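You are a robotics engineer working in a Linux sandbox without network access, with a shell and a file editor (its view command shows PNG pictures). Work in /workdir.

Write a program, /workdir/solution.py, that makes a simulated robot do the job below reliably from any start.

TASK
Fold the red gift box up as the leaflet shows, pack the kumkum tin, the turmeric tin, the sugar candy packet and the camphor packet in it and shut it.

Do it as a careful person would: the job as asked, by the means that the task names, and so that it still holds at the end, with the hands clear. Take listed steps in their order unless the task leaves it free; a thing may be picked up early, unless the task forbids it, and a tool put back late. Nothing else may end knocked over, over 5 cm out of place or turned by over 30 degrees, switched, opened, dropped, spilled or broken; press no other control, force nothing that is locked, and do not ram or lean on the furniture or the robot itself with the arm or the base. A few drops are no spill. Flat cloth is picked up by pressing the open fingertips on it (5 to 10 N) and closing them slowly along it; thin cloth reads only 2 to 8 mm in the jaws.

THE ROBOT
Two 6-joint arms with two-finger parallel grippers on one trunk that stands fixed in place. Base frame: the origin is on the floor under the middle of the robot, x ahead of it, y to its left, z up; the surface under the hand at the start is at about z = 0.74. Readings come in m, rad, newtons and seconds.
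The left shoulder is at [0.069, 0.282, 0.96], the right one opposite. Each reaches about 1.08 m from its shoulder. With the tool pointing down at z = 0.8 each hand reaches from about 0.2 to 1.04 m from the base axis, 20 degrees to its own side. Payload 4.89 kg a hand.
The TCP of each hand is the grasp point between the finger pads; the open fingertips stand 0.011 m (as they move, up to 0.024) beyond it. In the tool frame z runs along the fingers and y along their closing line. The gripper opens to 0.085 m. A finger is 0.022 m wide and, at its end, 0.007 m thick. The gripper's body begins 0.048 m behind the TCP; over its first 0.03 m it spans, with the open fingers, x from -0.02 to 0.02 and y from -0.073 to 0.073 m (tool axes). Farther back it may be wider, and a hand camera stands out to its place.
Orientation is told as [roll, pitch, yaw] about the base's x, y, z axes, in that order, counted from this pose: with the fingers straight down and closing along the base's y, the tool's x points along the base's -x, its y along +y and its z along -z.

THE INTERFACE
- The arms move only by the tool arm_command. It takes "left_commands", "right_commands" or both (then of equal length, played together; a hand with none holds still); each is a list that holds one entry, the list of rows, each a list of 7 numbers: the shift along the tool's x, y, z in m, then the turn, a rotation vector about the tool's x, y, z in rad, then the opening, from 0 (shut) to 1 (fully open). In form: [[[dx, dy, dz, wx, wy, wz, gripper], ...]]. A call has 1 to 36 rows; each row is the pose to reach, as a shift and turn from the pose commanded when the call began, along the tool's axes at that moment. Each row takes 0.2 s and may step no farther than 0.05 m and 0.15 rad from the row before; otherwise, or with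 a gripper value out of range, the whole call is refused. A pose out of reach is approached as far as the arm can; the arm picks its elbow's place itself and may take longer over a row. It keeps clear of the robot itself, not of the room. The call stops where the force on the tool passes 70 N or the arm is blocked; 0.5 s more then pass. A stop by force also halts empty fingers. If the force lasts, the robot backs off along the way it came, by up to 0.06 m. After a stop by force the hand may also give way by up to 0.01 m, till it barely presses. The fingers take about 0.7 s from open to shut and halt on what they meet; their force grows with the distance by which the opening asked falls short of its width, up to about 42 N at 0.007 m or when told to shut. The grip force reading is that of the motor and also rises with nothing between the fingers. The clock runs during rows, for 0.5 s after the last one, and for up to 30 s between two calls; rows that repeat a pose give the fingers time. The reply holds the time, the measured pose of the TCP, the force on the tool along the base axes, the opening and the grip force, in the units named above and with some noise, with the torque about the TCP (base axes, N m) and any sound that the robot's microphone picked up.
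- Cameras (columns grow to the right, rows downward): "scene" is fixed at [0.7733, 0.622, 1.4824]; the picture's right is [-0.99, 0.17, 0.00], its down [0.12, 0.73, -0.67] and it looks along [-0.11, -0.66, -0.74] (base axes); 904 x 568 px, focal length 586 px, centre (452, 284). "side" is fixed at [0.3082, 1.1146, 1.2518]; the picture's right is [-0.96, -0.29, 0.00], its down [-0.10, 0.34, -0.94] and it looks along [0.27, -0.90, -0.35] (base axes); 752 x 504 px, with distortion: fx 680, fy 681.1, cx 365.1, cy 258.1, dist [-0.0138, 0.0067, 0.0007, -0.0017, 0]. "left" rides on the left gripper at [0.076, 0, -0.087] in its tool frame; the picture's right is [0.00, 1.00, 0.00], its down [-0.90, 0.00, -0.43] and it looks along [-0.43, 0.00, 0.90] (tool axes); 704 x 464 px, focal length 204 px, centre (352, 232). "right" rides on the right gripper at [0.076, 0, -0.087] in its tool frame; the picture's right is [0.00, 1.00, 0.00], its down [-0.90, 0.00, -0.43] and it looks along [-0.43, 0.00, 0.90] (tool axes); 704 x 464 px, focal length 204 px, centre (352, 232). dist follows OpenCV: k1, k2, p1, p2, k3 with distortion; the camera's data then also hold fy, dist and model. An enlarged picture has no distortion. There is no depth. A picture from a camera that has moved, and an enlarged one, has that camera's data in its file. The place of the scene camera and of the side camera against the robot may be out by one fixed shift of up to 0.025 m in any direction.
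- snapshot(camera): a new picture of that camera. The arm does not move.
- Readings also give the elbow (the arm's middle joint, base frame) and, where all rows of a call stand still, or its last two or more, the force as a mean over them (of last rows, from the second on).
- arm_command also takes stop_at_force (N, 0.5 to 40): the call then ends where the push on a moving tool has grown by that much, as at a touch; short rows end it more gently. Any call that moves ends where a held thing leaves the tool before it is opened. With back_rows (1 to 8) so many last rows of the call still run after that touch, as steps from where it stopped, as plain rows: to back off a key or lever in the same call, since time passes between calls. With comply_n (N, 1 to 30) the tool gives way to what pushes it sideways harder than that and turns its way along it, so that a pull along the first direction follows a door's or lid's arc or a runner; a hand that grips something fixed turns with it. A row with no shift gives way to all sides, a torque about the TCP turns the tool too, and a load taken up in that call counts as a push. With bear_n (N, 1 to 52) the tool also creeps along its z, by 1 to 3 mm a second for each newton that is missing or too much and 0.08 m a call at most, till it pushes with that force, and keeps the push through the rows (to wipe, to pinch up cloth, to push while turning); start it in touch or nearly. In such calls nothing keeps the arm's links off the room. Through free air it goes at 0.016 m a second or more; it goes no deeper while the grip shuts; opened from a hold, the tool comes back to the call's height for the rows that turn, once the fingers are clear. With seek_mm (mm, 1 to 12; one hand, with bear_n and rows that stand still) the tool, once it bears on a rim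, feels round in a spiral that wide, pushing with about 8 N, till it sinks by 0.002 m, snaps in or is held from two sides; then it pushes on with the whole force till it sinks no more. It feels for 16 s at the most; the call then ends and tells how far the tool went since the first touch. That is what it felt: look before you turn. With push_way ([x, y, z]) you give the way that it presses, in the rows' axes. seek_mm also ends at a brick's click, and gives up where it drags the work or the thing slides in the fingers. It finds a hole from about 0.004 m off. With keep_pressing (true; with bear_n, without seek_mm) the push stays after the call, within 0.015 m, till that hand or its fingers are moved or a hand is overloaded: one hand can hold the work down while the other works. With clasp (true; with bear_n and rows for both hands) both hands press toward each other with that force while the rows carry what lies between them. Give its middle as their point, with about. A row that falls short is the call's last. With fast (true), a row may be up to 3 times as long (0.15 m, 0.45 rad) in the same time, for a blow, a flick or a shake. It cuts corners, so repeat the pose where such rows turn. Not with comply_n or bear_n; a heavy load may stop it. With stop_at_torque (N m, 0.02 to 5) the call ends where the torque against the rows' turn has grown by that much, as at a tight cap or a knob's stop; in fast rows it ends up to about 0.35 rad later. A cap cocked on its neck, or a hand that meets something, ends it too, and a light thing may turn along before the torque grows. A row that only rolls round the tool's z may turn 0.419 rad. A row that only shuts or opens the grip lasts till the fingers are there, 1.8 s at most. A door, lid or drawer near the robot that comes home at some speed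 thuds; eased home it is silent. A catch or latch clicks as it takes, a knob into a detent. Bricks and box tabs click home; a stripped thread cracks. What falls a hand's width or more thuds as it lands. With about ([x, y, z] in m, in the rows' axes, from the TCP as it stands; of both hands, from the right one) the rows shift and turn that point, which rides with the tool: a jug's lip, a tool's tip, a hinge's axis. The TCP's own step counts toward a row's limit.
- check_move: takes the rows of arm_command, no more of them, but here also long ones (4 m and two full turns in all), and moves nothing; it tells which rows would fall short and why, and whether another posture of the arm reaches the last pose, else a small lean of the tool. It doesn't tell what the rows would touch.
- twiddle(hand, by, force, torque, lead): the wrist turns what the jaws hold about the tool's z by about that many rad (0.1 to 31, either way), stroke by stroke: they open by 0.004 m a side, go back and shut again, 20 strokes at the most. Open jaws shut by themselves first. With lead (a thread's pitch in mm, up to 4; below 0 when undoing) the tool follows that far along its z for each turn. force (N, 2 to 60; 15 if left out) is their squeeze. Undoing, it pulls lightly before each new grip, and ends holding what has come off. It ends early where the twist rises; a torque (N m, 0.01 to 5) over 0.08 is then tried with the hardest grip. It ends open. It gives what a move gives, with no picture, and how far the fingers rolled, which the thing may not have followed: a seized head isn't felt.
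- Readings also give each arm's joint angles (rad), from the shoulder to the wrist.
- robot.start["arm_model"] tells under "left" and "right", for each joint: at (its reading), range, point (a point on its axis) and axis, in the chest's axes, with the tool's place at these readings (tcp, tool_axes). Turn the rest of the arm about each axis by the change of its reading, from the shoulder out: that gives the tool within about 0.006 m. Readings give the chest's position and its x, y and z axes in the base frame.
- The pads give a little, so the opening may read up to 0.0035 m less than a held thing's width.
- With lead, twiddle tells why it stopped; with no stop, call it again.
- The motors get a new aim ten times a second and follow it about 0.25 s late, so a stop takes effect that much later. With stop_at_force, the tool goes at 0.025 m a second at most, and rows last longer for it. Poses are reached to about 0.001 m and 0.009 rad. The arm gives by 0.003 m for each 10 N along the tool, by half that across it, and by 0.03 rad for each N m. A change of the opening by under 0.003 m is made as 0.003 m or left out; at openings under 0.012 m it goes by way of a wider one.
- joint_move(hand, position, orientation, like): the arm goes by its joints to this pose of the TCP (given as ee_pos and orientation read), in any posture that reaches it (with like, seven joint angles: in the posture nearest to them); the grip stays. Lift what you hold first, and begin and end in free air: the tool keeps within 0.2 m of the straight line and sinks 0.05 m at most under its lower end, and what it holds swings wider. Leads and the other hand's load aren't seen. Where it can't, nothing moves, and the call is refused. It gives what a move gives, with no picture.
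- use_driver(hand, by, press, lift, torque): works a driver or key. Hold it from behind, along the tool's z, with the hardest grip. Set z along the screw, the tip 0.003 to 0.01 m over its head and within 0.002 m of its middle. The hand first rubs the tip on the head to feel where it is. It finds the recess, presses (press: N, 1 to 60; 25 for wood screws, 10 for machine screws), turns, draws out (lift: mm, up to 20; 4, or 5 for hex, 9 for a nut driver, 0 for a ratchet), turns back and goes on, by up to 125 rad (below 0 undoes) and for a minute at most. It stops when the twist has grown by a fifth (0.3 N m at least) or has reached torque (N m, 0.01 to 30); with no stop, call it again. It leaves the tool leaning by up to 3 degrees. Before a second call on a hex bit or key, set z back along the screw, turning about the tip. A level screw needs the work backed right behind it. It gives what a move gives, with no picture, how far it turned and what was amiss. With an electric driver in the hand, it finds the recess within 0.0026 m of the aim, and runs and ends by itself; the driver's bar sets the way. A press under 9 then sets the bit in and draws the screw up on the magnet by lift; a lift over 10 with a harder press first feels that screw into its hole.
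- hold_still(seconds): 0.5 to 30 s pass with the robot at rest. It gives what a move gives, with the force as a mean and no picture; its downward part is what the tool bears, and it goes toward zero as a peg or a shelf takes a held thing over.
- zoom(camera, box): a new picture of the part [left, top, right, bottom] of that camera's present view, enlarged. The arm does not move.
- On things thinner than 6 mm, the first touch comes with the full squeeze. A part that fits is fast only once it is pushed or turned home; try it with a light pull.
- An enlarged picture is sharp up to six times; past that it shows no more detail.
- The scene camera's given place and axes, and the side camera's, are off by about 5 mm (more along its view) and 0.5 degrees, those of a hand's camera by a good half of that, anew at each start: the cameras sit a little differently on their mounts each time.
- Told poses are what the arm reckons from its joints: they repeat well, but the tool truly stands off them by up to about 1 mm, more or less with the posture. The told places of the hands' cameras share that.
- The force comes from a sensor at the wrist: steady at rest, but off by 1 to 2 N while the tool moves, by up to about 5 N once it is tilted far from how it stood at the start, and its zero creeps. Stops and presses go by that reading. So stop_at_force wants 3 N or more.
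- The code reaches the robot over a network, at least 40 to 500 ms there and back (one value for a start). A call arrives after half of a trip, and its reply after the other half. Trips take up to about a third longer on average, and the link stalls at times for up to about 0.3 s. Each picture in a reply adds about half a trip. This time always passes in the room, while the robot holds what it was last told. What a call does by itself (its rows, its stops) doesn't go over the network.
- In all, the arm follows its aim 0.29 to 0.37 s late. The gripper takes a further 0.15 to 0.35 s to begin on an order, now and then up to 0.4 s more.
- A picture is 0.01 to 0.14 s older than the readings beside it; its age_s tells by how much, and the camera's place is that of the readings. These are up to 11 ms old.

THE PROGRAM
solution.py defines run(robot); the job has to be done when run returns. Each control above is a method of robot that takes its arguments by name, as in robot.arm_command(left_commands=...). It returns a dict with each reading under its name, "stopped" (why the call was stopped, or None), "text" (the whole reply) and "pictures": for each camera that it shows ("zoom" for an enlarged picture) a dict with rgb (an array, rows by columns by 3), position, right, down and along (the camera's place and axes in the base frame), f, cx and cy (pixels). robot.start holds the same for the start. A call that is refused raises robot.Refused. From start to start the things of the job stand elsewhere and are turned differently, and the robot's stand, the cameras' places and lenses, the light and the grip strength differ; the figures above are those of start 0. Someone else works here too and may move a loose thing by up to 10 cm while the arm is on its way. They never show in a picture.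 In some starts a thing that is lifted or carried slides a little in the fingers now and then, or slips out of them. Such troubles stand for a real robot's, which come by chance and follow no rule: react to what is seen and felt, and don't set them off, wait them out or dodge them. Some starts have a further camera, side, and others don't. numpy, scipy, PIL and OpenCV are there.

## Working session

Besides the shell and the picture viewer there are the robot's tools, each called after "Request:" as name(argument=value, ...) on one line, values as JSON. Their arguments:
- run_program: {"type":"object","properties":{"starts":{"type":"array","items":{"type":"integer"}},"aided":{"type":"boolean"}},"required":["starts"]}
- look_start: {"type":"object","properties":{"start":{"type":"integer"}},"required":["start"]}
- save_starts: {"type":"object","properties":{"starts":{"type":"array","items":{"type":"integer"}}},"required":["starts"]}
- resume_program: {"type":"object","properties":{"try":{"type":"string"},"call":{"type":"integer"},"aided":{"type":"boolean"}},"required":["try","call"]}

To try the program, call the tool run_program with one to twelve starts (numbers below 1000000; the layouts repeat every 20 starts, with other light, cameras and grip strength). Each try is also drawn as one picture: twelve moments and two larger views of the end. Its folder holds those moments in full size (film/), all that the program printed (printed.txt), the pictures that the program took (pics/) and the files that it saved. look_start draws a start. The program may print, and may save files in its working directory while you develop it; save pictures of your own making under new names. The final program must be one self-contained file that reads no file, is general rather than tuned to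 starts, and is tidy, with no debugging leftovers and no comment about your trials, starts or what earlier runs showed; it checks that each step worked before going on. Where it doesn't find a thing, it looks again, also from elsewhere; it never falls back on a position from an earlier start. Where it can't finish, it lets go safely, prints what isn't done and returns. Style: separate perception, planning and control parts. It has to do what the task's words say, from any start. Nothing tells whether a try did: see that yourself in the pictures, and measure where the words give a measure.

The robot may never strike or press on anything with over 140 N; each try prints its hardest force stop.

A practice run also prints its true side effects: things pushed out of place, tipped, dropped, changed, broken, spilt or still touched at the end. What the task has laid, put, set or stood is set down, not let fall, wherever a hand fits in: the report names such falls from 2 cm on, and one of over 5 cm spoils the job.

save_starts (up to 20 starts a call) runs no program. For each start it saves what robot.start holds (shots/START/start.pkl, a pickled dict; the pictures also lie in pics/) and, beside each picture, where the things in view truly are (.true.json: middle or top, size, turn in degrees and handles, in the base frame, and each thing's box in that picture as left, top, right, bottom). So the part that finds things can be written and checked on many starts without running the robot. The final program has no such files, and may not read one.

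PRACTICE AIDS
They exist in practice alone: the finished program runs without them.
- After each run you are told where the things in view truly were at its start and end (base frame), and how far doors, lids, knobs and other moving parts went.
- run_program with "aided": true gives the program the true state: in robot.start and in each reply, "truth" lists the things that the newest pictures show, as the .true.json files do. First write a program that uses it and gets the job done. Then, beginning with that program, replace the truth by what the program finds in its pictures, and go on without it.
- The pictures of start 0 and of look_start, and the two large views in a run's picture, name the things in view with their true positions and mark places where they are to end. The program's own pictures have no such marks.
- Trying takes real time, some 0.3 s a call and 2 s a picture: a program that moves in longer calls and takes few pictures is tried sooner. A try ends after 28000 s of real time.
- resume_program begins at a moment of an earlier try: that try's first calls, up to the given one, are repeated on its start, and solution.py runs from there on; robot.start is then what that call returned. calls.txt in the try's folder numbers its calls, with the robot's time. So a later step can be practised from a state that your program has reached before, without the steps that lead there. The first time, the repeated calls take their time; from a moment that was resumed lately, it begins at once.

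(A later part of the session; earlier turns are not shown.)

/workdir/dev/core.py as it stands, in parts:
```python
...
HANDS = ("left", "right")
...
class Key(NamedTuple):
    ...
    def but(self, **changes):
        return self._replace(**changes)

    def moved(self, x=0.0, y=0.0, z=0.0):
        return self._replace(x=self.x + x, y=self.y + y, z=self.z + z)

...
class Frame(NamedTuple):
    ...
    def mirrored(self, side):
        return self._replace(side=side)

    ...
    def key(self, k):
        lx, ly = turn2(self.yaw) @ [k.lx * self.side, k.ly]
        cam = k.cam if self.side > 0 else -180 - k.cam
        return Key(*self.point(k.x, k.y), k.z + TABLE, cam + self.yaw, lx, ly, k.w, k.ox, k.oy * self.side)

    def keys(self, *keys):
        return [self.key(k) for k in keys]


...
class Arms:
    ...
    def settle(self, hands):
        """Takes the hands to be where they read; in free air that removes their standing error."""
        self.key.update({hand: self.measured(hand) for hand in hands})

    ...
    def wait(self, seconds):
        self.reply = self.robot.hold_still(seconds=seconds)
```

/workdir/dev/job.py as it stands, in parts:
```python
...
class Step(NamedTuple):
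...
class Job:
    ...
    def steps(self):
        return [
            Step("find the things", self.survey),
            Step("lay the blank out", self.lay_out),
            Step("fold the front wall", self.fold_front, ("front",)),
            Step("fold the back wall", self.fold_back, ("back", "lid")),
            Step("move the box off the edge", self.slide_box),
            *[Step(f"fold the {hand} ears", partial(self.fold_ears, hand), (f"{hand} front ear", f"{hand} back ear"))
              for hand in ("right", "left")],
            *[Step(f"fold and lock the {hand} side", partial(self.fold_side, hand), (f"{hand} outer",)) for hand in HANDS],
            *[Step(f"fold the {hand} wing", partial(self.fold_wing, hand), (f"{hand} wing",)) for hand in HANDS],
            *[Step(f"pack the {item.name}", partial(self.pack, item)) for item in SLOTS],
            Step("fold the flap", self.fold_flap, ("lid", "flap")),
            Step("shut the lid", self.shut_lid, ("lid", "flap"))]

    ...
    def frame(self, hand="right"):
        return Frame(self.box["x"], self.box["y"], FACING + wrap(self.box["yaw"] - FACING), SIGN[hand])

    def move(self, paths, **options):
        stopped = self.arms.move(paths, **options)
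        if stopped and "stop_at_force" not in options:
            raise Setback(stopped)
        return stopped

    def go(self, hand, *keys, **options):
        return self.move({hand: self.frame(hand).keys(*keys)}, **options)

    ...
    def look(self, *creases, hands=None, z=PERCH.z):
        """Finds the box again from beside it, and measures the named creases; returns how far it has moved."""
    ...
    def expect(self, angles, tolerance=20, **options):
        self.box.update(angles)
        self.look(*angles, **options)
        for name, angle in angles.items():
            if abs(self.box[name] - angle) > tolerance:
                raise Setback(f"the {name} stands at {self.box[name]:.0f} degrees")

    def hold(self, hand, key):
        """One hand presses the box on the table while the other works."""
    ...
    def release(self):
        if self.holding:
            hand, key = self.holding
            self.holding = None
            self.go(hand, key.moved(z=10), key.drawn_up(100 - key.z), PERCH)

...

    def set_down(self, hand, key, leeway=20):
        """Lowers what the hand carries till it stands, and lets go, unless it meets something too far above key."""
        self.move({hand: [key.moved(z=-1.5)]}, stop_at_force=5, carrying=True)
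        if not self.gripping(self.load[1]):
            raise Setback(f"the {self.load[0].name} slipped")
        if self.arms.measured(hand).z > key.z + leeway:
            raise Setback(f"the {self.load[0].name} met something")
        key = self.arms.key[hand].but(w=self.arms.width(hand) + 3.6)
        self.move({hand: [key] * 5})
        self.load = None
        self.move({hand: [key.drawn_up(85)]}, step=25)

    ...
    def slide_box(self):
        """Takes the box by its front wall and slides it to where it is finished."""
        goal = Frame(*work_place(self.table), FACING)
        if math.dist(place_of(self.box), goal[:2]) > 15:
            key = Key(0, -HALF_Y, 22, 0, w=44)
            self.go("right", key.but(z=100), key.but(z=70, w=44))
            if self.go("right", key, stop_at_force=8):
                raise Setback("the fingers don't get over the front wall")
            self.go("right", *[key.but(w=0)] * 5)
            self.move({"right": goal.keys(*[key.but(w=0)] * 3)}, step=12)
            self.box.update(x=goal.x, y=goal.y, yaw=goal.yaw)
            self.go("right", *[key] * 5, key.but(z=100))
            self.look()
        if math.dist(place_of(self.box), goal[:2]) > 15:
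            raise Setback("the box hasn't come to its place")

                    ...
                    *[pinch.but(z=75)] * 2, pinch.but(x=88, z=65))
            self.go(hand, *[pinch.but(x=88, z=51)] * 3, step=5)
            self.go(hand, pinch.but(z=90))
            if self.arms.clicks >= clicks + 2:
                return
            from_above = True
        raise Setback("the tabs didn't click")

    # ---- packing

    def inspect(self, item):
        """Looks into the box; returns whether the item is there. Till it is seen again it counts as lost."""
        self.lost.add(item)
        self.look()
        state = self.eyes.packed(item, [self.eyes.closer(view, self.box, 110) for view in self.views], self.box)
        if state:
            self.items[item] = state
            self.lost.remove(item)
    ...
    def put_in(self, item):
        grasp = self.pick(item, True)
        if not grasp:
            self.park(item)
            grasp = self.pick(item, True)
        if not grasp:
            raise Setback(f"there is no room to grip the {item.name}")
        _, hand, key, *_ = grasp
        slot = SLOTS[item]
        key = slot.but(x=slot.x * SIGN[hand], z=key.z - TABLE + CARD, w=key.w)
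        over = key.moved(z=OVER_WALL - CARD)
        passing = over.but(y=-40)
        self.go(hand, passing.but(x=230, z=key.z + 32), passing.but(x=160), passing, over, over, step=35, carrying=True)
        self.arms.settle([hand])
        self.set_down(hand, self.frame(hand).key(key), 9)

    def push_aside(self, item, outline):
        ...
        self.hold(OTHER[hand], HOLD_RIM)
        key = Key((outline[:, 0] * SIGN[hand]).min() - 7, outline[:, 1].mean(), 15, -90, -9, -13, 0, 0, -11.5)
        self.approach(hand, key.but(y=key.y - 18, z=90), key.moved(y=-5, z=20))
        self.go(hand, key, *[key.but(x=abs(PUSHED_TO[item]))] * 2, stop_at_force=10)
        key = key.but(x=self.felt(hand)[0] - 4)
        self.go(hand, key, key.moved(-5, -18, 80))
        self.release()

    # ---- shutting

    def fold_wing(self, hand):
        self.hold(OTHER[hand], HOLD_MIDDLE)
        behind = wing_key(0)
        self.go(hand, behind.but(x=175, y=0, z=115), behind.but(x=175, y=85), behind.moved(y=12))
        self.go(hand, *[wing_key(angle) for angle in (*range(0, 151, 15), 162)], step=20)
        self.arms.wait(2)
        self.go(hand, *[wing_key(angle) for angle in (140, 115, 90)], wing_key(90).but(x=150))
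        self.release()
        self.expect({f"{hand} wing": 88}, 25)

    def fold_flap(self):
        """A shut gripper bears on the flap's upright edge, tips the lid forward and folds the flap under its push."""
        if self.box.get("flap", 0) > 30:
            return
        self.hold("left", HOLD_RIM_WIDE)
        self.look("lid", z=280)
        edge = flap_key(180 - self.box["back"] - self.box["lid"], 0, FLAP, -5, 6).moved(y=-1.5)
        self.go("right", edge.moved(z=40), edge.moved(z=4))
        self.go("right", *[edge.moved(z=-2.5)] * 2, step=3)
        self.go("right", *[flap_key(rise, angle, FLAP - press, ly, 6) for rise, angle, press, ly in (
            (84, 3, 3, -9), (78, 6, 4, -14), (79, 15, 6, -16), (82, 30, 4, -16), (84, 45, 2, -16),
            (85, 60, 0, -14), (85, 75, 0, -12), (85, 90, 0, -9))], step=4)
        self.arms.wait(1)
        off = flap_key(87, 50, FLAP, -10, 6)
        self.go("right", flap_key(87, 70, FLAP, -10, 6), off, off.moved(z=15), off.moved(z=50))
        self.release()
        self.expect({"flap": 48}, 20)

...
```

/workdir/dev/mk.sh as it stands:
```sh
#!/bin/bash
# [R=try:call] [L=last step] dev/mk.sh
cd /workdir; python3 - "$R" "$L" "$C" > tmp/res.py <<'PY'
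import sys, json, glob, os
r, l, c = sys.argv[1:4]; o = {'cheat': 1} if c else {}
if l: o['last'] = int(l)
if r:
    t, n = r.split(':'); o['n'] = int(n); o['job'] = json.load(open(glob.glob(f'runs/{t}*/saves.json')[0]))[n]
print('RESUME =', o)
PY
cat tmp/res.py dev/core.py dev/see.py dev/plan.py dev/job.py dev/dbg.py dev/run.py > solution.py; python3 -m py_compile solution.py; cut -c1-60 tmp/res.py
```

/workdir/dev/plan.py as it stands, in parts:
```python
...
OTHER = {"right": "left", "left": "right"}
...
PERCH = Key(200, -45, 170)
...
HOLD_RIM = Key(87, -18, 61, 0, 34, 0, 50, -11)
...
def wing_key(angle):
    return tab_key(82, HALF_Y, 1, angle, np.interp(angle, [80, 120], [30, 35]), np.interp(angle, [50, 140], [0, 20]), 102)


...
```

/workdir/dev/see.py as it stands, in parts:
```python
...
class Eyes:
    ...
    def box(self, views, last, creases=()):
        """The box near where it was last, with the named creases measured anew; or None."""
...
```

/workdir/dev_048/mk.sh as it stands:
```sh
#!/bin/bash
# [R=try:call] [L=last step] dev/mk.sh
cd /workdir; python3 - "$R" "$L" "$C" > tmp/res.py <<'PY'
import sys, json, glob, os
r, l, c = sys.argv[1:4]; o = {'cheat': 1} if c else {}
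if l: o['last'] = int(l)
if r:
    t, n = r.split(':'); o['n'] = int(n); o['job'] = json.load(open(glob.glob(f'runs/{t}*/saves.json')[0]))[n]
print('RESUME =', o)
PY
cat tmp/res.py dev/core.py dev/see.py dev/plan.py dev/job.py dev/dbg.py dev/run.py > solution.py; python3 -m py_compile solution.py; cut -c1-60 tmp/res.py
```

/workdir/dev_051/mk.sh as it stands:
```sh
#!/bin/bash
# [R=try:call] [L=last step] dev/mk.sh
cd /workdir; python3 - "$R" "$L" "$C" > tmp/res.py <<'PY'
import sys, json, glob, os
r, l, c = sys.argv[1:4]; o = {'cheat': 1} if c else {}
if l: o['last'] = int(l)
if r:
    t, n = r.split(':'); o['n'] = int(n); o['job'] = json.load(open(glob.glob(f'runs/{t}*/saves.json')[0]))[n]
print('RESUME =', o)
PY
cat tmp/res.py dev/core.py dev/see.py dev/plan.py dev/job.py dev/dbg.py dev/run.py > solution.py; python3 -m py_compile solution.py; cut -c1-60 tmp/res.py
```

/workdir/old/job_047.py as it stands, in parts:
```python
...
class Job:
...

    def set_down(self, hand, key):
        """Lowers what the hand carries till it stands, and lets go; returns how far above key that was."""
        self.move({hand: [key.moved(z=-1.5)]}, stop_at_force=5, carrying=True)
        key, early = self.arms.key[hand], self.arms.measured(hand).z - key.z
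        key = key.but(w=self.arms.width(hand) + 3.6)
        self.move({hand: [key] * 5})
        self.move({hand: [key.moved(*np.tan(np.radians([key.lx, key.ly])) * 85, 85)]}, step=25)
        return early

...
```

```bash
cd /workdir; cat dev/core.py dev/dbg.py dev/run.py
```

```text
import contextlib
import copy
import itertools
import math
import re
from functools import partial
from typing import Callable, NamedTuple

import cv2
import numpy as np
from scipy.spatial.transform import Rotation

TABLE = 740.0
STROKE = 85.4
HANDS = ("left", "right")
DOWN = np.diag([-1.0, 1.0, -1.0])


def sin(a):
    return math.sin(math.radians(a))


def cos(a):
    return math.cos(math.radians(a))


def turn2(a):
    return np.array([[cos(a), -sin(a)], [sin(a), cos(a)]])


def wrap(a, period=360.0):
    return (a + period / 2) % period - period / 2


def spin(*degrees):
    return Rotation.from_rotvec(np.radians(degrees)).as_matrix()


def finger_reach(w):
    """How far the finger ends stand beyond the TCP at opening w."""
    return 9.7 + math.sqrt(57.5 ** 2 - (w / 2 - 5.7) ** 2) - 44.0


class Key(NamedTuple):
    """A hand pose. The point (ox, oy) of the finger ends, in tool axes, is at (x, y, z); the camera
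    is on the side of azimuth cam; the hand leans lx, ly degrees toward +x, +y and is w open."""
    x: float
    y: float
    z: float
    cam: float = -90.0
    lx: float = 0.0
    ly: float = 0.0
    w: float = 0.0
    ox: float = 0.0
    oy: float = 0.0

    def but(self, **changes):
        return self._replace(**changes)

    def moved(self, x=0.0, y=0.0, z=0.0):
        return self._replace(x=self.x + x, y=self.y + y, z=self.z + z)

    def drawn_up(self, rise):
        """The key from which the fingers come down to this one along their own length."""
        along = self.axes()[:, 2]
        return self.moved(*along * rise / along[2])

    def axes(self):
        return spin(-self.ly, self.lx, 0) @ spin(0, 0, self.cam + 180) @ DOWN

    def tcp(self):
        return np.array(self[:3]) - self.axes() @ [self.ox, self.oy, finger_reach(self.w)]

    def on_lowest_corner(self):
        rise = self.axes()[2]
        return self._replace(ox=-11 * float(np.clip(rise[0] * 30, -1, 1)),
                             oy=-(self.w / 2 + 6) * float(np.clip(rise[1] * 30, -1, 1)))


class Frame(NamedTuple):
    """A level frame on the table; with side = -1 its x is mirrored."""
    x: float
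    y: float
    yaw: float
    side: int = 1

    def mirrored(self, side):
        return self._replace(side=side)

    def point(self, x, y):
        return np.array([self.x, self.y]) + turn2(self.yaw) @ [x * self.side, y]

    def local(self, p):
        return (np.asarray(p)[..., :2] - [self.x, self.y]) @ turn2(self.yaw) * [self.side, 1]

    def key(self, k):
        lx, ly = turn2(self.yaw) @ [k.lx * self.side, k.ly]
        cam = k.cam if self.side > 0 else -180 - k.cam
        return Key(*self.point(k.x, k.y), k.z + TABLE, cam + self.yaw, lx, ly, k.w, k.ox, k.oy * self.side)

    def keys(self, *keys):
        return [self.key(k) for k in keys]


class Setback(Exception):
    """An attempt went wrong."""


class Arms:
    """Moves the hands through keys (base frame) and keeps the newest readings."""

    def __init__(self, robot):
        self.robot = robot
        self.reply = robot.start
        self.clicks = 0
        self.key = {}
        for hand in HANDS:
            self.key[hand] = Key(0, 0, 0, -180, w=min(STROKE, self.width(hand)))
            self.key[hand] = self.measured(hand)

    def width(self, hand):
        return 1000 * self.reply[hand + "_grip_width"]

    def force(self, hand):
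        return np.array(self.reply.get(hand + "_mean force", self.reply[hand + "_force"]))

    def measured(self, hand):
        """The hand's pose as read, told like its present key."""
        like = self.key[hand]
        axes = Rotation.from_euler("xyz", self.reply[hand + "_orientation"]).as_matrix() @ DOWN
        up = -axes[:, 2]
        level = math.hypot(up[0], up[1])
        lx, ly = up[:2] / max(level, 1e-9) * math.degrees(math.atan2(level, up[2]))
        side = spin(-ly, lx, 0).T @ axes[:, 0]
        cam = like.cam + wrap(math.degrees(math.atan2(side[1], side[0])) - like.cam)
        tip = 1000 * np.array(self.reply[hand + "_ee_pos"]) + axes @ [like.ox, like.oy, finger_reach(like.w)]
        return Key(*tip, cam, lx, ly, like.w, like.ox, like.oy)

    def settle(self, hands):
        """Takes the hands to be where they read; in free air that removes their standing error."""
        self.key.update({hand: self.measured(hand) for hand in hands})

    def _steps(self, start, keys, step, turn):
        out = []
        for end in keys:
            a, b = np.array(start, float), np.array(end, float)
            swing = 1.05 * np.linalg.norm(b[3:6] - a[3:6])
            shift = np.linalg.norm(b[:3] - a[:3])
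            reach = shift + np.linalg.norm(b[7:] - a[7:]) + swing * 0.8
            n = max(1, math.ceil(max(shift / step, swing / turn, reach / 46) - 1e-6))
            out += [Key(*(a + (b - a) * i / n)) for i in range(1, n + 1)]
            start = end
        return out

    def _play(self, steps, options):
        rows = {}
        for hand, keys in steps.items():
            origin, axes = self.key[hand].tcp(), self.key[hand].axes()
            rows[hand + "_commands"] = [[
                [*(axes.T @ (k.tcp() - origin) / 1000).tolist(),
                 *Rotation.from_matrix(axes.T @ k.axes()).as_rotvec().tolist(),
                 float(np.clip(k.w / STROKE, 0, 1))] for k in keys]]
        self.reply = self.robot.arm_command(**rows, **options)
        self.clicks += "".join(re.findall(r"heard:.*", self.reply["text"])).count("click")
        short = re.search(r".*as far as the arm can.*", self.reply["text"])
        stopped = self.reply["stopped"] or short and short.group()
        if not stopped:
            self.key.update({hand: keys[-1] for hand, keys in steps.items()})
            return None, len(next(iter(steps.values())))
        row = re.search(r"row (\d+)", stopped)
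        done = int(row.group(1)) if row else len(next(iter(steps.values())))
        self.key.update({hand: keys[min(done, len(keys)) - 1] for hand, keys in steps.items()})
        self.settle([hand for hand in HANDS
                     if hand in steps or "measured one" in stopped or np.linalg.norm(self.force(hand)) < 5])
        return stopped, done

    def move(self, paths, step=45.0, turn=8.3, carrying=False, **options):
        """Plays the hands' lists of keys together; returns why it stopped, or None."""
        steps = {hand: self._steps(self.key[hand], keys, step, turn) for hand, keys in paths.items()}
        second_tries = 4
        while any(steps.values()):
            half_turn = any(abs(key.cam - self.key[hand].cam) > 160 for hand, keys in steps.items() for key in keys)
            count = min(18 if half_turn else 36, max(map(len, steps.values())))
            aims = {hand: (steps.get(hand) or [self.key[hand]])[-1] for hand in HANDS}
            stopped, done = self._play({hand: (keys + [aims[hand]] * count)[:count]
                                        for hand, keys in steps.items()}, options)
            steps = {hand: keys[done:] for hand, keys in steps.items()}
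            if stopped:
                if not second_tries or not self._harmless(stopped, paths, carrying):
                    return stopped
                second_tries -= 1
                for hand in HANDS:
                    rest = steps.get(hand) or [aims[hand]]
                    again = self._steps(self.key[hand], rest[:1], step / 2, turn)
                    if hand in paths:
                        steps[hand] = again + rest[1:]
                    else:
                        self._play({hand: again + rest}, {})
        return None

    def _harmless(self, stopped, moving, carrying):
        """Card sliding off the fingers reads as a lost load, and the hand that holds the box down may feel a jolt.
        After those the move can go on."""
        if "left the tool" in stopped:
            return not carrying
        return "limit" in stopped and not any(f"({hand} hand)" in stopped for hand in moving)

    def wait(self, seconds):
        self.reply = self.robot.hold_still(seconds=seconds)

np.set_printoptions(precision=1, suppress=True, linewidth=170)
SHORT = {'front wall': 'f', 'back wall': 'b', 'lid': 'lid', 'tuck flap': 'tuck'}
for _s in ('left', 'right'):
    for _k, _v in {'front ear': 'fe', 'back ear': 'be', 'outer wall': 'o', 'wall top': 't', 'inner wall': 'i', 'lid wing': 'w'}.items(): SHORT[f'{_s} {_k}'] = _s[0] + _v
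class Spy:
    def __init__(s, robot):
        s.r = robot; s.start = robot.start; s.Refused = robot.Refused; s.n = 0; s.truth = {}; s.ang = {}; s.shown = {}; s.note(robot.start)
    def note(s, r):
        for t in r.get('truth') or []:
            n = t['name'].replace('red gift box ', ''); s.truth[n] = t
            if n in SHORT: s.ang[SHORT[n]] = t['now']
    def __getattr__(s, name):
        def call(**k):
            r = getattr(s.r, name)(**k); s.n += 1; s.note(r); open('texts.txt', 'a').write(f'--- {s.n} {name}\n' + r.get('text', '') + '\n')
            if r.get('stopped') and 'as much as was asked' not in r['stopped']: pass
            for l in r.get('text', '').split('\n'):
                if 'sound' in l.lower() or 'heard' in l.lower(): log('  SOUND', s.n, l[:120])
            return r
        return call
    def box(s):
        b = s.truth['red gift box']; return Frame(b['centre'][0] * 1000, b['centre'][1] * 1000, b['yaw'])
def say(A, tag, *hands):
    s = A.robot; b = s.box(); o = f'[{s.n}] {A.reply["time_s"]:.0f}s {tag}'
    for h in hands:
        m = A.measured(h); F = A.force(h); e = np.linalg.norm(np.array(m[:3]) - A.key[h][:3])
        o += f' {h[0]}:{np.r_[b.local(m[:2]), m.z - TABLE]} e{e:.1f}/{np.degrees(Rotation.from_matrix(m.axes().T @ A.key[h].axes()).magnitude()):.1f} F{np.r_[F[:2] @ turn2(b.yaw), F[2]]} w{A.width(h):.0f}'
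    ch = {k: v for k, v in s.ang.items() if abs(v - s.shown.get(k, 0)) > .9}; s.shown.update(ch)
    t = s.truth['red gift box']; bb = (t['centre'], t['yaw'], t['tilt'])
    if bb != s.shown.get('box'): o += f' box{bb}'; s.shown['box'] = bb
    print(o, ' '.join(f'{k}={v:.0f}' for k, v in ch.items()))
import json
class DevArms(Arms):
    log = {}
    def dump(s):
        s.log[s.robot.n] = {h: [float(v) for v in k] for h, k in s.key.items()}; json.dump(s.log, open('keys.json', 'w'))
    def _play(s, *a):
        r = super()._play(*a); s.dump(); return r
    def wait(s, t):
        super().wait(t); s.dump()
def resume(robot, **w):
    A = DevArms(Spy(robot)); A.robot.n = RESUME.get('n', 0)
    if 'keys' in RESUME:
        A.key = {h: Key(*k) for h, k in RESUME['keys'].items()}; return A
    for h in HANDS:
        A.key[h] = A.key[h].but(w=w.get(h + '_w', A.key[h].w if A.key[h].w > 3 else 0), cam=w.get(h, -180)); A.key[h] = A.measured(h)
    return A
def shot(A, cam, P=None, half=120):
    """zoomed picture round a base-frame point"""
    pic = A.robot.start['pictures'].get(cam) if cam in ('scene', 'side') else None
    if pic is None: pic = A.robot.snapshot(camera=cam)['pictures'][cam]
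    if P is None: return pic
    d = np.array(P) / 1000 - pic['position']; z = d @ pic['along']; u = pic['cx'] + pic['f'] * (d @ pic['right']) / z; v = pic['cy'] + pic['f'] * (d @ pic['down']) / z
    H, W = pic['rgb'].shape[:2]; r = half / 1000 * pic['f'] / z
    return A.robot.zoom(camera=cam, box=[int(max(0, u - r)), int(max(0, v - r * H / W)), int(min(W, u + r)), int(min(H, v + r * H / W))])
def chk(A, h, k):
    o, ax = A.key[h].tcp(), A.key[h].axes()
    t = A.robot.check_move(**{h + '_commands': [[[*(ax.T @ (k.tcp() - o) / 1000).tolist(), *Rotation.from_matrix(ax.T @ k.axes()).as_rotvec().tolist(), k.w / STROKE]]]})['text']
    return '.' if 'every row is in reach' in t else t
import pickle, base64, traceback, time
SH = {'front': 'f', 'back': 'b', 'lid': 'lid', 'flap': 'tuck'}
for _s in ('left', 'right'):
    for _k, _v in {'front ear': 'fe', 'back ear': 'be', 'outer': 'o', 'top': 't', 'inner': 'i', 'wing': 'w'}.items(): SH[f'{_s} {_k}'] = _s[0] + _v
LOG = open('log.txt', 'a')
def log(*a): print(*a, file=LOG, flush=True)
def run(robot):
    spy = Spy(robot); spy.n = RESUME.get('n', 0); J = Job(spy); A = J.arms; E = J.eyes; saves = {}; first = 0
    if 'job' in RESUME:
        first, keys, J.box, items, table, hold, E.mounts = pickle.loads(base64.b64decode(RESUME['job']))
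        J.table = Table(*table) if isinstance(table, tuple) else Table(table, -610); A.key = {h: Key(*k) for h, k in keys.items()}; J.items = dict(zip(ITEMS, items)); J.holding = hold and (hold[0], Key(*hold[1]))
    aided = 'truth' in robot.start
    def berr(b):
        if not b or not aided: return str(b and (round(b['x']), round(b['y']), round(b['yaw'])))
        t = spy.box(); return f"err {t.local([b['x'], b['y']])} {wrap(b['yaw'] - t.yaw):.1f}"
    def wrapm(o, name, show):
        f = getattr(o, name)
        def g(*a, **k):
            r = f(*a, **k); log(f'  [{spy.n}] {name}', show(r, *a, **k)); return r
        setattr(o, name, g)
    def ierr(r, it):
        if not r or not aided: return f'{it.name[:3]} {r and np.array([r["x"], r["y"], r["yaw"]])}'
        t = spy.truth[it.name]; return f"{it.name[:3]} err {place_of(r) - np.array(t['centre'][:2]) * 1000} {0 if it.round else wrap(r['yaw'] - t['yaw'], 180):.0f}"
    records = []; depth = [0]; init = View.__init__
    def init2(v, hand, pic): init(v, hand, pic); v.tag = (hand, float(pic['f']), float(pic['cx']), [float(c) for c in pic['position']], int(pic['rgb'][::16, ::16].sum()))
    View.__init__ = init2
    def tbox(r):
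        t = spy.box(); return {**r, 'x': t.x, 'y': t.y, 'yaw': t.yaw}
    def titem(it):
        t = spy.truth[it.name]; return {'x': t['centre'][0] * 1000, 'y': t['centre'][1] * 1000, 'yaw': t['yaw'], **({'z': CARD} if math.dist(t['centre'][:2], np.array(spy.box()[:2]) / 1000) < .1 else {})}
    def eye(name, show, fix=None):
        f = getattr(E, name)
        def g(*a):
            if depth[0]: return f(*a)
            rec = dict(m=name, n=spy.n, mounts=dict(E.mounts), truth=copy.deepcopy(spy.truth), ang=dict(spy.ang),
                       a=[('item', x.name) if isinstance(x, Item) else ('views', [v.tag for v in x]) if isinstance(x, list) and x and isinstance(x[0], View) else ('packed', {k.name: dict(v) for k, v in x.items()}) if isinstance(x, dict) and any(isinstance(k, Item) for k in x) else ('table', tuple(x)) if isinstance(x, Table) else ('raw', copy.deepcopy(x)) for x in a])
            records.append(rec); pickle.dump(records, open('records.pkl', 'wb'))
            depth[0] = 1; E.share = 0; t0 = time.process_time()
            try: r = f(*a)
            finally: depth[0] = 0
            log(f'  [{spy.n}] {name} {E.share:.2f}', show(r, *a), f'({time.process_time() - t0:.1f}s)')
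            r2 = fix(r, *a) if fix and aided and RESUME.get('cheat') else None
            if r2: log('  CHEAT'); print('CHEAT', spy.n, name); return r2
            return r
        setattr(E, name, g)
    def fixbox(r, v, l, c=(), *_):
        t = spy.box()
        if not r or math.dist(place_of(r), t[:2]) > 4.5 or any(abs(r[n] - spy.ang.get(SH[n], 0)) > 14 for n in c):
            return {**tbox(l), **{n: spy.ang.get(SH[n], 0) for n in (*c, *[n for n in ('front', 'back', 'lid') if n in l])}}
    def fixitem(r, it, *a):
        t = titem(it)
        if (not r or math.dist(place_of(r), place_of(t)) > 5) and (t.get('z') or math.dist(place_of(a[-1]), place_of(t)) < 15) and not spy.truth[it.name]['tilt']: return t
    eye('box', lambda r, v, l, c=(), *_: f"{''.join(x.hand[0] for x in v)} {berr(r)} " + ' '.join(f"{SH[n]}={r[n]:.0f}({spy.ang.get(SH[n], 0):.0f})" for n in dict.fromkeys((*c, 'front', 'back', 'lid')) if r and n in r), fixbox)
    eye('find_blank', lambda r, v: berr(r)); eye('table', lambda r, *a: f'{r and np.array(r)}')
    eye('item', lambda r, it, *a: ierr(r, it), lambda r, it, v, near, *a: fixitem(r, it, near)); eye('find_item', lambda r, it, *a: ierr(r, it)); eye('packed', lambda r, it, *a: ierr(r, it), lambda r, it, v, b, *a: fixitem(r, it, b))
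    def moved(hands):
        o = ''
        for h in hands:
            m = A.measured(h); F = A.force(h); b = J.frame() if J.box else Frame(0, 0, 0)
            o += f' {h[0]}:{np.r_[b.local(m[:2]), m.z - TABLE]} e{math.dist(m[:3], A.key[h][:3]):.1f} F{np.r_[F[:2] @ turn2(b.yaw), F[2]]} w{A.width(h):.1f}/{A.reply[h + "_gripper_force"]:.0f}'
        ch = {k: v for k, v in spy.ang.items() if abs(v - spy.shown.get(k, 0)) > .9}; spy.shown.update(ch)
        if aided:
            for n in ('red gift box', *[i.name for i in ITEMS]):
                t = spy.truth.get(n); bb = t and (*[round(1000 * c) for c in t['centre']], round(t['yaw']), t.get('tilt'))
                if bb != spy.shown.get(n): o += f' {n[:3]}{bb}'.replace(', ', ','); spy.shown[n] = bb
        return f'{A.reply["time_s"]:.0f}s' + o + ' ' + ' '.join(f'{k}={v:.0f}' for k, v in ch.items())
    wrapm(A, 'move', lambda r, p, **k: moved(p) + (f' STOP {r[:50]}' if r else '')); wrapm(A, 'wait', lambda r, s: moved(J.free_hands()))
    steps = J.steps()
    for i, step in list(enumerate(steps))[first:RESUME.get('last', 99)]:
        name = step.name
        saves[spy.n] = base64.b64encode(pickle.dumps((i, {h: tuple(k) for h, k in A.key.items()}, J.box, [J.items.get(it) for it in ITEMS], J.table and tuple(J.table), J.holding and (J.holding[0], tuple(J.holding[1])), E.mounts))).decode()
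        json.dump(saves, open('saves.json', 'w')); log(f'== {i} {name} (call {spy.n})')
        def action(step=step):
            try: step.action()
            except Exception as e: log('SETBACK', e if isinstance(e, Setback) else traceback.format_exc()); raise
        try:
            if J.attempt(step._replace(action=action)): print('FAILED', i, name); J.retreat(); return
        except Exception:
            print(traceback.format_exc()[-700:]); return
    print('DONE', {k: v for k, v in spy.ang.items() if abs(v - 90) > 2.5}, [(n[:3], [round(c) for c in spy.box().local(np.array(t['centre'][:2]) * 1000)], round(t['centre'][2] * 1000 - 740), t['tilt']) for n in [i.name for i in ITEMS] if aided for t in [spy.truth[n]]])
```

```bash
cd /workdir; cat dev/see.py
```

```text
# ---------------------------------------------------------------- the things

CARD = 3.0
HALF_X, HALF_Y, WALL = 93.3, 56.3, 55.3
LID, FLAP, SIDE = 109.4, 49.0, 115.2


def both_halves(*corners):
    return [*corners, *[(-x, y) for x, y in reversed(corners)]]


def blank_panels():
    """name: (parent, a point on the crease, its axis, outline), as they lie in the flat blank."""
    panels = {
        "floor": (None, (0, 0), (1, 0), both_halves((93.3, -56.3), (93.3, 56.3))),
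        "front": ("floor", (0, -56.3), (-1, 0), both_halves((9, -111.3), (90, -111.3), (90, -56.3))),
        "back": ("floor", (0, 56.3), (1, 0), both_halves((90, 56.3), (90, 111.6))),
        "lid": ("back", (0, 111.6), (1, 0), both_halves((82, 111.6), (82, 221))),
        "flap": ("lid", (0, 221), (1, 0), both_halves((77.5, 221), (77.5, 250), (72, 264), (57, 270))),
    }
    ear = [(90, 58.8), (138, 58.8), (138, 94.3), (117, 107.8), (90, 109.8)]
    wing = [(82, 114), (92, 117), (102, 124), (115, 140), (128, 162), (128, 198), (82, 214)]
    for side, s in (("right", 1), ("left", -1)):
        for name, parent, outline in (
                ("front ear", "front", [(x, -y) for x, y in ear]), ("back ear", "back", ear), ("wing", "lid", wing),
                ("outer", "floor", [(93.3, -57), (148.3, -57), (148.3, 57), (93.3, 57)]),
                ("top", f"{side} outer", [(148.3, -53.5), (155.2, -53.5), (155.2, 53.5), (148.3, 53.5)]),
                ("inner", f"{side} top", [(155.2, -53.5), (208.5, -51), (208.5, 51), (155.2, 53.5)])):
            panels[f"{side} {name}"] = (parent, (s * outline[0][0], 0), (0, -s), [(s * x, y) for x, y in outline])
    return panels


PANELS = blank_panels()
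MOST = {"front": 95, "lid": 90, "left outer": 90, "right outer": 90}      # angles past which creases can't come to rest


def box_faces(state, eye=None):
    """The panels' outlines in the base frame; state holds x, y, yaw and the creases' angles.
    With eye, each is the face of the card that is seen from there."""
    poses, faces = {None: (spin(0, 0, state["yaw"]), np.array([state["x"], state["y"], TABLE + CARD / 2]))}, {}
    for name, (parent, point, axis, outline) in PANELS.items():
        axes, origin = poses[parent]
        fold, point = spin(*(state.get(name, 0.0) * np.array([*axis, 0]))), np.array([*point, 0])
        axes, origin = poses[name] = axes @ fold, origin + axes @ (point - fold @ point)
        faces[name] = np.array(outline) @ axes[:, :2].T + origin
        if eye is not None:
            faces[name] += axes[:, 2] * np.sign((eye - origin) @ axes[:, 2]) * CARD / 2
    return faces


class Table(NamedTuple):
    """The x of the table's near edge, and the y of its right end, where it stands against a wall."""
    edge: float
    end: float


class Item(NamedTuple):
    name: str
    colour: str
    length: float
    width: float
    height: float

    @property
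    def round(self):
        return self.length == self.width

    def faces(self, state, eye=None):
        rim = np.array([(cos(a), sin(a)) for a in range(0, 360, 15)] if self.round else
                       [(1, 1), (-1, 1), (-1, -1), (1, -1)]) * [self.length / 2, self.width / 2]
        rim = rim @ turn2(state["yaw"]).T + [state["x"], state["y"]]
        foot, top = (np.c_[rim, np.full(len(rim), TABLE + state.get("z", 0.0) + z)] for z in (0, self.height))
        faces = {i: np.array([foot[i - 1], foot[i], top[i], top[i - 1]]) for i in range(len(rim))}
        return {"top": top, **faces}

    def top(self, state, eye=None):
        return {"top": self.faces(state)["top"]}

    def footprint(self, state):
        rim = self.faces(state)["top"][:, :2]
        return np.linspace(rim, np.roll(rim, 1, 0), 9).reshape(-1, 2)


SUGAR = Item("sugar candy packet", "white", 75, 48, 24)
CAMPHOR = Item("camphor packet", "green", 52, 38, 22)
KUMKUM = Item("kumkum tin", "crimson", 43, 43, 24)
TURMERIC = Item("turmeric tin", "yellow", 43, 43, 24)
ITEMS = (SUGAR, CAMPHOR, KUMKUM, TURMERIC)


# ---------------------------------------------------------------- perception

MOUNT = ("right", "down", "along", "pitch", "pan", "roll")
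GRID = 3.0
GRID_X, GRID_Y = np.arange(120, 1200, GRID), np.arange(-690, 750, GRID)


def without_print(colour):
    return cv2.morphologyEx(colour, cv2.MORPH_CLOSE, cv2.getStructuringElement(cv2.MORPH_ELLIPSE, (9, 9)))


class View:
    """A picture of a hand's camera, sorted into colours."""

    def __init__(self, hand, picture):
        self.hand = hand
        self.place = 1000 * np.array(picture["position"])
        self.axes = np.array([picture["right"], picture["down"], picture["along"]])
        self.f, self.centre = picture["f"], np.array([picture["cx"], picture["cy"]]) - 0.5
        r, g, b = cv2.split(cv2.GaussianBlur(picture["rgb"].astype(np.float32), (0, 0), 0.7))
        self.shape = r.shape
        warm = (r - b > 0.25 * r) & (g - b > 0.25 * (r - b)) & (g - b < 0.5 * (r - b))
        light = np.median(r[warm]) if warm.any() else 130.0
        pale, hue = (b - 0.62 * r) / (r + 10), (g - b) / (np.abs(r - b) + 8)
        brown = np.median(hue[warm]) if warm.any() else 0.32
        self.colours = {name: np.clip(5 * score, -1, 1) for name, score in {
            "red": (0.67 * r - 2 * g + b - 3) / (r + 10),
            "crimson": np.minimum(2.4 * (0.62 * brown - hue), 2 * (r - 1.2 * g - 3) / (r + 10)),
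            "yellow": np.minimum(g - 0.55 * r - 0.45 * b - 2, r - 0.95 * g) * 2 / (r + 10),
            "green": (g - 0.98 * r - 2) / (g + 10),
            "white": np.minimum(pale, (b - 0.7 * light) / light),
            "wood": np.minimum.reduce([-pale + 0.12, (2 * g - b - 0.67 * r) / (r + 10),
                                       (0.55 * r + 0.45 * b - g) * 2 / (r + 10)]),
        }.items()}
        self.colours.update(crimson=without_print(self.colours["crimson"]), gold=np.clip(hue, 0, 0.6), blue=b)
        self.ratios = (g + 1) / (r + 3), (b + 1) / (g + 2)
        dark = (np.maximum(r, g) < 0.62 * light) & (np.abs(r - g) < 0.16 * r + 2) & (b > 0.55 * r)
        dark = cv2.morphologyEx(dark.astype(np.uint8), cv2.MORPH_OPEN, np.ones((7, 7)))
        self.hidden = cv2.dilate(dark, np.ones((9, 9))).astype(np.float32)

    def project(self, points, state):
        """Pixels of base points; state holds how the camera sits off its told place."""
        mount = [state.get((self.hand, part), 0.0) for part in MOUNT]
        seen = ((points - self.place) @ self.axes.T - mount[:3]) @ spin(*mount[3:])
        return self.centre + self.f * seen[..., :2] / np.maximum(seen[..., 2:], 1.0)

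    def sample(self, image, pixels, outside):
        return cv2.remap(image, pixels.astype(np.float32), None, cv2.INTER_LINEAR, borderValue=outside)

    def silhouette(self, faces, state):
        mask = np.zeros(self.shape, np.float32)
        for face in faces.values():
            cv2.fillPoly(mask, [np.int32(np.clip(self.project(face, state), -3e4, 3e4) * 16)], 1, shift=4)
        return mask

    def behind(self, faces, state):
        """This view without what the faces cover."""
        view = copy.copy(self)
        view.hidden = np.maximum(self.hidden, cv2.dilate(self.silhouette(faces, state), np.ones((5, 5))))
        return view

    def into_box(self, box, mounts):
        """This view of the box's inside alone, with the colours as they look in the red light there."""
        view, (green, blue) = copy.copy(self), self.ratios
        rim = {"rim": np.array([(*Frame(box["x"], box["y"], box["yaw"]).point(x, y), TABLE + CARD + WALL)
                                for x, y in both_halves((84, -54), (84, 54))])}
        view.hidden = 1 - cv2.erode(self.silhouette(rim, mounts), np.ones((5, 5)))
        view.colours = {**self.colours, **{name: without_print(np.clip(8 * score, -1, 1)) for name, score in {
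            "white": np.minimum.reduce([green - 0.55, blue - 0.55, 1.05 - green]),
            "yellow": np.minimum(green - 0.35, 0.4 - blue),
            "green": green - 0.95}.items()}}
        return view

    def whitened(self, faces, state):
        """This view with white taken to be as bright as the faces are."""
        view, blue = copy.copy(self), self.colours["blue"]
        bright = blue[self.silhouette(faces, state) > 0]
        if len(bright):
            view.colours = {"white": np.clip(5 * (blue / np.float32(np.percentile(bright, 60) + 1) - 0.72), -1, 1)}
        return view


def top_view(views, mounts, colour, height, xs=GRID_X, ys=GRID_Y):
    """How much each grid cell at that height has the colour: 1 to -1, and 0 where it isn't seen."""
    cells = np.stack(np.broadcast_arrays(xs[:, None], ys, TABLE + height), -1)
    total, count = 0, 0
    for view in views:
        pixels = view.project(cells, mounts)
        seen = 1 - view.sample(view.hidden, pixels, 1)
        total, count = total + seen * view.sample(view.colours[colour], pixels, 0), count + seen
    return total / np.maximum(count, 1)


def search(chart, faces, turns, margin):
    """The place and turn at which the faces best cover the chart's colour, with none around them."""
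    best = (-2.0, None)
    for yaw in turns:
        outlines = [face[:, 1::-1] / GRID for face in faces({"x": 0, "y": 0, "yaw": yaw}).values()]
        half = int(max(np.abs(outline).max() for outline in outlines) + margin / GRID + 2)
        inside = np.zeros((2 * half + 1,) * 2, np.uint8)
        for outline in outlines:
            cv2.fillPoly(inside, [np.int32((outline + half) * 16)], 1, shift=4)
        around = (cv2.distanceTransform(1 - inside, cv2.DIST_L2, 3) <= margin / GRID) & (inside == 0)
        match = cv2.filter2D(chart, -1, np.float32(inside / inside.sum() - around / around.sum()) / 2,
                             borderType=cv2.BORDER_CONSTANT)
        i, j = np.unravel_index(match.argmax(), match.shape)
        if match[i, j] > best[0]:
            best = (float(match[i, j]), {"x": GRID_X[i], "y": GRID_Y[j], "yaw": float(yaw)})
    return best


def sweep(views, faces, colour, guess, choices):
    """Tries the values that choices lists for each entry in turn, and keeps those that cover most of the colour.
    What the views don't tell stays as guessed."""
    evidence = [view.colours[colour] * (1 - view.hidden) for view in views]

    def cover(state):
        return sum(cv2.mean(seen * view.silhouette(faces(state, view.place), state))[0]
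                   for view, seen in zip(views, evidence))

    state = dict(guess)
    for name, values in choices:
        scores = np.array([cover({**state, name: value}) for value in values])
        state[name] = float(values[np.argmax(scores / (abs(scores.max()) + 1e-9) - 4e-5 * np.abs(values - guess[name]))])
    return state


def find_ring(views, mounts, near, height, reach):
    """How clear the gold ring on the kumkum tin's lid is, and its place, within reach of a place."""
    steps = np.arange(-reach - 22.0, reach + 23.0)
    gold = top_view(views, mounts, "gold", height, near["x"] + steps, near["y"] + steps)
    i, j = np.mgrid[-22:23, -22:23]
    radius, sector = np.hypot(i, j), (np.arctan2(i, j) * 3 / math.pi + 6).astype(int) % 6
    ring, field = np.exp(-((radius - 18.3) / 1.2) ** 2), (radius > 11) & (radius < 15.5)

    def mean(image, weights):
        return cv2.filter2D(image, -1, np.float32(weights / weights.sum()))[22:-22, 22:-22]

    lines = cv2.morphologyEx(gold, cv2.MORPH_TOPHAT, cv2.getStructuringElement(cv2.MORPH_ELLIPSE, (9, 9)))
    contrast = np.sort([mean(lines, ring * (sector == k)) - mean(lines, field * (sector == k)) for k in range(6)], 0)
    match = contrast[1:4].mean(0) - np.maximum(mean(gold, field) - 0.28, 0)
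    i, j = np.unravel_index(match.argmax(), match.shape)
    return float(match[i, j]), {"x": near["x"] + i - reach, "y": near["y"] + j - reach, "yaw": 0.0}


class Outline:
    """Points on the border of a model as one view shows it, and where the colour really ends there."""

    def __init__(self, view, faces, state, colour, span):
        self.view, self.faces = view, faces
        shapes = faces(state, view.place)
        mask = view.silhouette(shapes, state)
        self.unit = max(1.0, 0.8 * view.f / np.linalg.norm(np.vstack(list(shapes.values())).mean(0) - view.place))
        first, second, share, names, offset = [], [], [], [], 0
        for name, shape in shapes.items():
            pixels = view.project(shape, state)
            for i in range(len(shape)):
                n = int(np.clip(np.linalg.norm(pixels[i] - pixels[i - 1]) / 3, 1, 40))
                first += [offset + i] * n
                second += [offset + (i - 1) % len(shape)] * n
                share += list((np.arange(n) + 0.5) / n)
                names += [name] * n
            offset += len(shape)
        self.first, self.second, self.share = np.array(first), np.array(second), np.array(share)[:, None]
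        corners = view.project(np.vstack(list(shapes.values())), state)
        normal = (corners[self.first] - corners[self.second])[:, ::-1] * [1, -1]
        normal /= np.linalg.norm(normal, axis=1, keepdims=True) + 1e-9
        pixels = self.pixels(state)

        def across(image, steps, outside=0):
            return view.sample(image, pixels[:, None] + normal[:, None] * np.array(steps)[:, None], outside)

        normal *= np.sign(across(mask, [-2.0]) - across(mask, [2.0]))
        steps = np.arange(-span * self.unit, span * self.unit + 0.1, 0.5)
        border = (across(mask, [1.5, 2.5, 4.0]).max(1) < 0.5) & (across(mask, [-1.5, -3.0]).min(1) > 0.5)
        keep = border & (across(view.hidden, steps, 1).max(1) < 0.5)
        profile = across(view.colours[colour], steps)
        last = np.cumsum(profile, 1).argmax(1).clip(0, len(steps) - 2)
        before, after = (profile[np.arange(len(last)), last + i] for i in (0, 1))
        self.found = ((before > 0) & (after <= 0))[keep]
        edge = steps[last] + 0.5 * before / np.maximum(before - after, 1e-6)
        self.edge, self.normal = (pixels + normal * edge[:, None])[keep], normal[keep]
        self.first, self.second, self.share = self.first[keep], self.second[keep], self.share[keep]
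        self.names = np.array(names, object)[keep]

    def pixels(self, state):
        corners = np.vstack(list(self.faces(state, self.view.place).values()))
        return self.view.project(corners[self.first] * self.share + corners[self.second] * (1 - self.share), state)

    def misses(self, state):
        miss = ((self.pixels(state) - self.edge) * self.normal).sum(1) / self.unit + state.get("blur", 0.0)
        return np.where(self.found, miss, 99.0)


def fit(views, faces, colour, guess, spread, spans=(14, 9, 5, 4)):
    """Adjusts the entries of guess that spread names till the model's border lies on the colour's.
    Returns the state, and for each face whether its border points were met."""
    spread = {**spread, "blur": 0.5}
    names, scale = list(spread), np.array(list(spread.values()), float)
    start = np.array([guess.get(name, 0.0) for name in names])
    values = start.copy()

    def state(values):
        return {**guess, **dict(zip(names, values))}

    def misses(values):
        return np.concatenate([outline.misses(state(values)) for outline in outlines])

    for span in spans:
        outlines = [Outline(view, faces, state(values), colour, span) for view in views]
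        miss, origin = misses(values), values
        slope = np.array([(misses(values + 0.02 * step) - miss) / 0.02 for step in np.diag(scale)]).T
        for _ in range(6):
            weight = 0.3 / (1 + ((miss + slope @ ((values - origin) / scale)) / (span / 5)) ** 2)
            values = origin - scale * np.linalg.solve((slope.T * weight) @ slope + np.eye(len(scale)),
                                                      (slope.T * weight) @ miss + (origin - start) / scale)
    result = state(values)
    del result["blur"]
    return result, Support(np.concatenate([outline.names for outline in outlines]), np.abs(misses(values)) < 1.5)


class Support(NamedTuple):
    names: np.ndarray
    met: np.ndarray

    def share(self, *faces):
        """The part of the faces' visible border (of all, if none is named) that the picture bears out."""
        met = self.met[[name in faces for name in self.names]] if faces and len(self.met) else self.met
        return met.sum() / max(len(met), 8)


class Eyes:
    """Finds the things with the two hand cameras."""

    def __init__(self, robot):
        self.robot = robot
        self.mounts = {}

    def view(self, hand):
        return View(hand, self.robot.snapshot(camera=hand)["pictures"][hand])

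    def closer(self, view, near, radius):
        """An enlarged picture of a place, from a camera that still stands as in view."""
        around = np.array([near["x"], near["y"], TABLE + 15]) + radius * np.vstack([view.axes[:2], -view.axes[:2]])
        pixels = np.clip(view.project(around, self.mounts), 0, view.shape[::-1]).astype(int)
        if np.ptp(pixels, axis=0).min() < 16:
            return view
        picture = self.robot.zoom(camera=view.hand, box=[*pixels.min(0).tolist(), *pixels.max(0).tolist()])
        return View(view.hand, picture["pictures"]["zoom"])

    def find_blank(self, views):
        """The flat blank, or None. Its outline also tells how the cameras sit on the hands."""
        score, guess = search(top_view(views, self.mounts, "red", CARD), box_faces, range(0, 360, 5), 20)
        mounts = {(hand, part): size for hand in HANDS for part, size in zip(MOUNT, (2.5, 2.5, 2.5, 0.3, 0.3, 0.3))}
        state, support = fit(views, box_faces, "red", guess, {"x": 20, "y": 20, "yaw": 5, **mounts})
        if score < 0.5 or support.share() < 0.65:
            return None
        self.mounts = {name: state[name] for name in mounts}
        return self._own(state)

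    def table(self, views, box):
        """Where the wood of the table ends; or None."""
        views = [view.behind(box_faces(box), self.mounts) for view in views]
        wood = top_view(views, self.mounts, "wood", 0)
        near = wood[GRID_X < box["x"] + 30][:, np.abs(GRID_Y) < 480]
        step = np.where(near[4:] * near[:-4] != 0, near[4:] - near[:-4], 0).sum(1)
        i = 3 + step[3:-4].argmax()
        edge = float(np.average(GRID_X[i - 1:i + 6], weights=step[i - 3:i + 4].clip(1e-6)))
        rows = np.abs(GRID_X - edge - 200) < 180
        blue = top_view(views, self.mounts, "blue", 0)[rows]
        across = (wood[rows] - 0.8 * (blue > 1.8 * np.median(blue[blue > 0])))[:, GRID_Y < -450].sum(0)
        return Table(edge, float(GRID_Y[np.cumsum(across).argmin()])) if step[i] > 100 else None

    def box(self, views, last, creases=()):
        """The box near where it was last, with the named creases measured anew; or None."""
        state = {**self.mounts, **last}
        place = [(name, last[name] + np.arange(-half, half + 1, step))
                 for name, half, step in (("x", 120, 8), ("y", 120, 8), ("yaw", 45, 5))]
        angles = [(name, np.minimum(last.get(name, 0.0) + np.arange(-135, 91, 7.5), MOST.get(name, 180)))
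                  for name in creases]
        for choices in (angles, 2 * place + angles + place):
            guess = sweep(views, box_faces, "red", {**dict.fromkeys(creases, 0.0), **state}, choices)
            spread = {"x": 6, "y": 6, "yaw": 2, **dict.fromkeys(creases, 4),
                      **{name: 2 for name in ("front", "back", "lid") if last.get(name) and name not in creases}}
            if last.get("back") and "lid" not in spread:
                spread["lid"] = 3
            found, support = fit(views, box_faces, "red", guess, spread, spans=(8, 5, 4, 3))
            self.share = support.share()
            if support.share() > 0.55:
                return self._own(found)
        return None

    def item(self, item, views, near, reach=20):
        """The item, measured near a place; or None."""
        if item is KUMKUM:
            score, state = find_ring(views, self.mounts, near, near.get("z", 0.0) + item.height, reach)
            self.share = score
            return {**near, **state} if score > 0.075 else None
        guess, faces = {**self.mounts, **near}, item.faces
        if item.colour == "white":
            # White card in the shade looks like anything else, so only the top is used.
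            views, faces = [view.whitened(item.top(near), guess) for view in views], item.top
        state, support = fit(views, faces, item.colour, guess, {"x": 8, "y": 8, "yaw": 8}, spans=(9, 5, 4, 3))
        self.share = support.share()
        return self._own(state) if support.share() > 0.45 else None

    def find_item(self, item, views, box, table):
        """The item anywhere on the table beside the box; or None."""
        views = [view.behind(box_faces(box), self.mounts) for view in views]
        colour = top_view(views, self.mounts, item.colour, 0.8 * item.height)
        wood = top_view(views, self.mounts, "wood", 0)
        chart = np.float32(np.where(colour > -0.6, colour + 0.6, -np.clip(wood + 0.3, -0.5, 1)) * (colour != 0))
        chart[(np.abs(GRID_X[:, None] - table.edge - 300) > 300) | (GRID_Y < table.end)] = 0
        for _ in range(4):
            score, guess = search(chart, item.faces, [0] if item.round else range(0, 180, 15), 18)
            if score < 0.55:
                return None
            state = guess if item is KUMKUM else self.item(item, views, guess)
            if state:
                return state
            chart[np.hypot(GRID_X[:, None] - guess["x"], GRID_Y - guess["y"]) < 50] = 0
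        return None

    def packed(self, item, views, box):
        """The item on the floor of the open box; or None."""
        views = [view.into_box(box, self.mounts) for view in views]
        if item is KUMKUM:
            return self.item(item, views, {"x": box["x"], "y": box["y"], "z": CARD}, 70)
        chart = top_view(views, self.mounts, item.colour, CARD + item.height)
        score, guess = search(chart, item.top, [0] if item.round else range(0, 180, 6), 8)
        self.score = score
        if score < 0.42:
            return None
        guess["z"] = CARD
        return self.item(item, views, guess) or guess

    @staticmethod
    def _own(state):
        return {name: float(value) for name, value in state.items() if isinstance(name, str)}
```

```bash
cd /workdir; mkdir -p dev_053; cp dev/{core,see,plan,job}.py dev_053/; python3 - <<'E'
p='dev/job.py'; s=open(p).read()
old=s[s.index("    # ---- shutting\n"):s.index("    def fold_flap(self):")]
s=s.replace(old,'''    # ---- shutting

    def square_wings(self):
        """A wing that stands outward would land on its side wall and jam the lid."""
        self.look("left wing", "right wing")
        for hand in HANDS:
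            if self.box[f"{hand} wing"] < 83.5:
                self.fold_wing(hand)

''')
s=s.replace('''    # ---- packing
''','''    def fold_wing(self, hand):
        """The wing is bent further each time, till it stays square to the lid."""
        behind = wing_key(0)
        for most in (167, 173, 179):
            self.hold(OTHER[hand], HOLD_RIM)
            self.go(hand, behind.but(x=175, y=0, z=115), behind.but(x=175, y=85), behind.moved(y=12))
            self.go(hand, *[wing_key(angle) for angle in (*range(0, 151, 15), most)], step=20)
            self.arms.wait(3)
            self.go(hand, *[wing_key(angle) for angle in (140, 115, 90)], wing_key(90).but(x=150))
            self.release()
            self.expect({f"{hand} wing": 88}, 25)
            if self.box[f"{hand} wing"] > 85:
                return

    # ---- packing
''')
s=s.replace('''            Step("fold the flap", self.fold_flap''','''            Step("square the wings", self.square_wings),
            Step("fold the flap", self.fold_flap''')
s=s.replace('''        passing = over.but(y=-40)
        self.go(hand, passing.but(x=230, z=key.z + 32), passing.but(x=160), passing, over, over, step=35, carrying=True)
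        self.arms.settle([hand])
        self.set_down(hand, self.frame(hand).key(key), 9)
''','''        way = [over.but(x=160, y=-40), over.but(y=-40), over]
        self.go(hand, way[0].but(x=230, z=key.z + 32), *way, over, step=35, carrying=True)
        self.arms.settle([hand])
        try:
            self.set_down(hand, self.frame(hand).key(key))
        except Setback:
            self.go(hand, *reversed(way), step=35)
            raise
''')
s=s.replace("def set_down(self, hand, key, leeway=20):","def set_down(self, hand, key):").replace("key.z + leeway","key.z + 17")
s=s.replace('''            self.go("right", key.but(z=100), key.but(z=70, w=44))
''','''            self.move({"left": goal.mirrored(-1).keys(PERCH)})
            self.go("right", key.but(z=100), key.but(z=70))
''')
open(p,'w').write(s)
E
grep -n "mirrored\|HOLD_MIDDLE" dev/*.py | grep -v "^dev/[efgh]"; R=053_start40:199 L=11 dev/mk.sh
```

```text
dev/core.py:81:    """A level frame on the table; with side = -1 its x is mirrored."""
dev/core.py:87:    def mirrored(self, side):
dev/job.py:360:            self.move({"left": goal.mirrored(-1).keys(PERCH)})
dev/plan.py:5:# the left hand takes them mirrored.
dev/plan.py:21:HOLD_MIDDLE = Key(12, -20, CARD, -90, 10, -8).on_lowest_corner()
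RESUME = {'last': 11, 'n': 199, 'job': 'gASVNAUAAAAAAAAoSwl9
```

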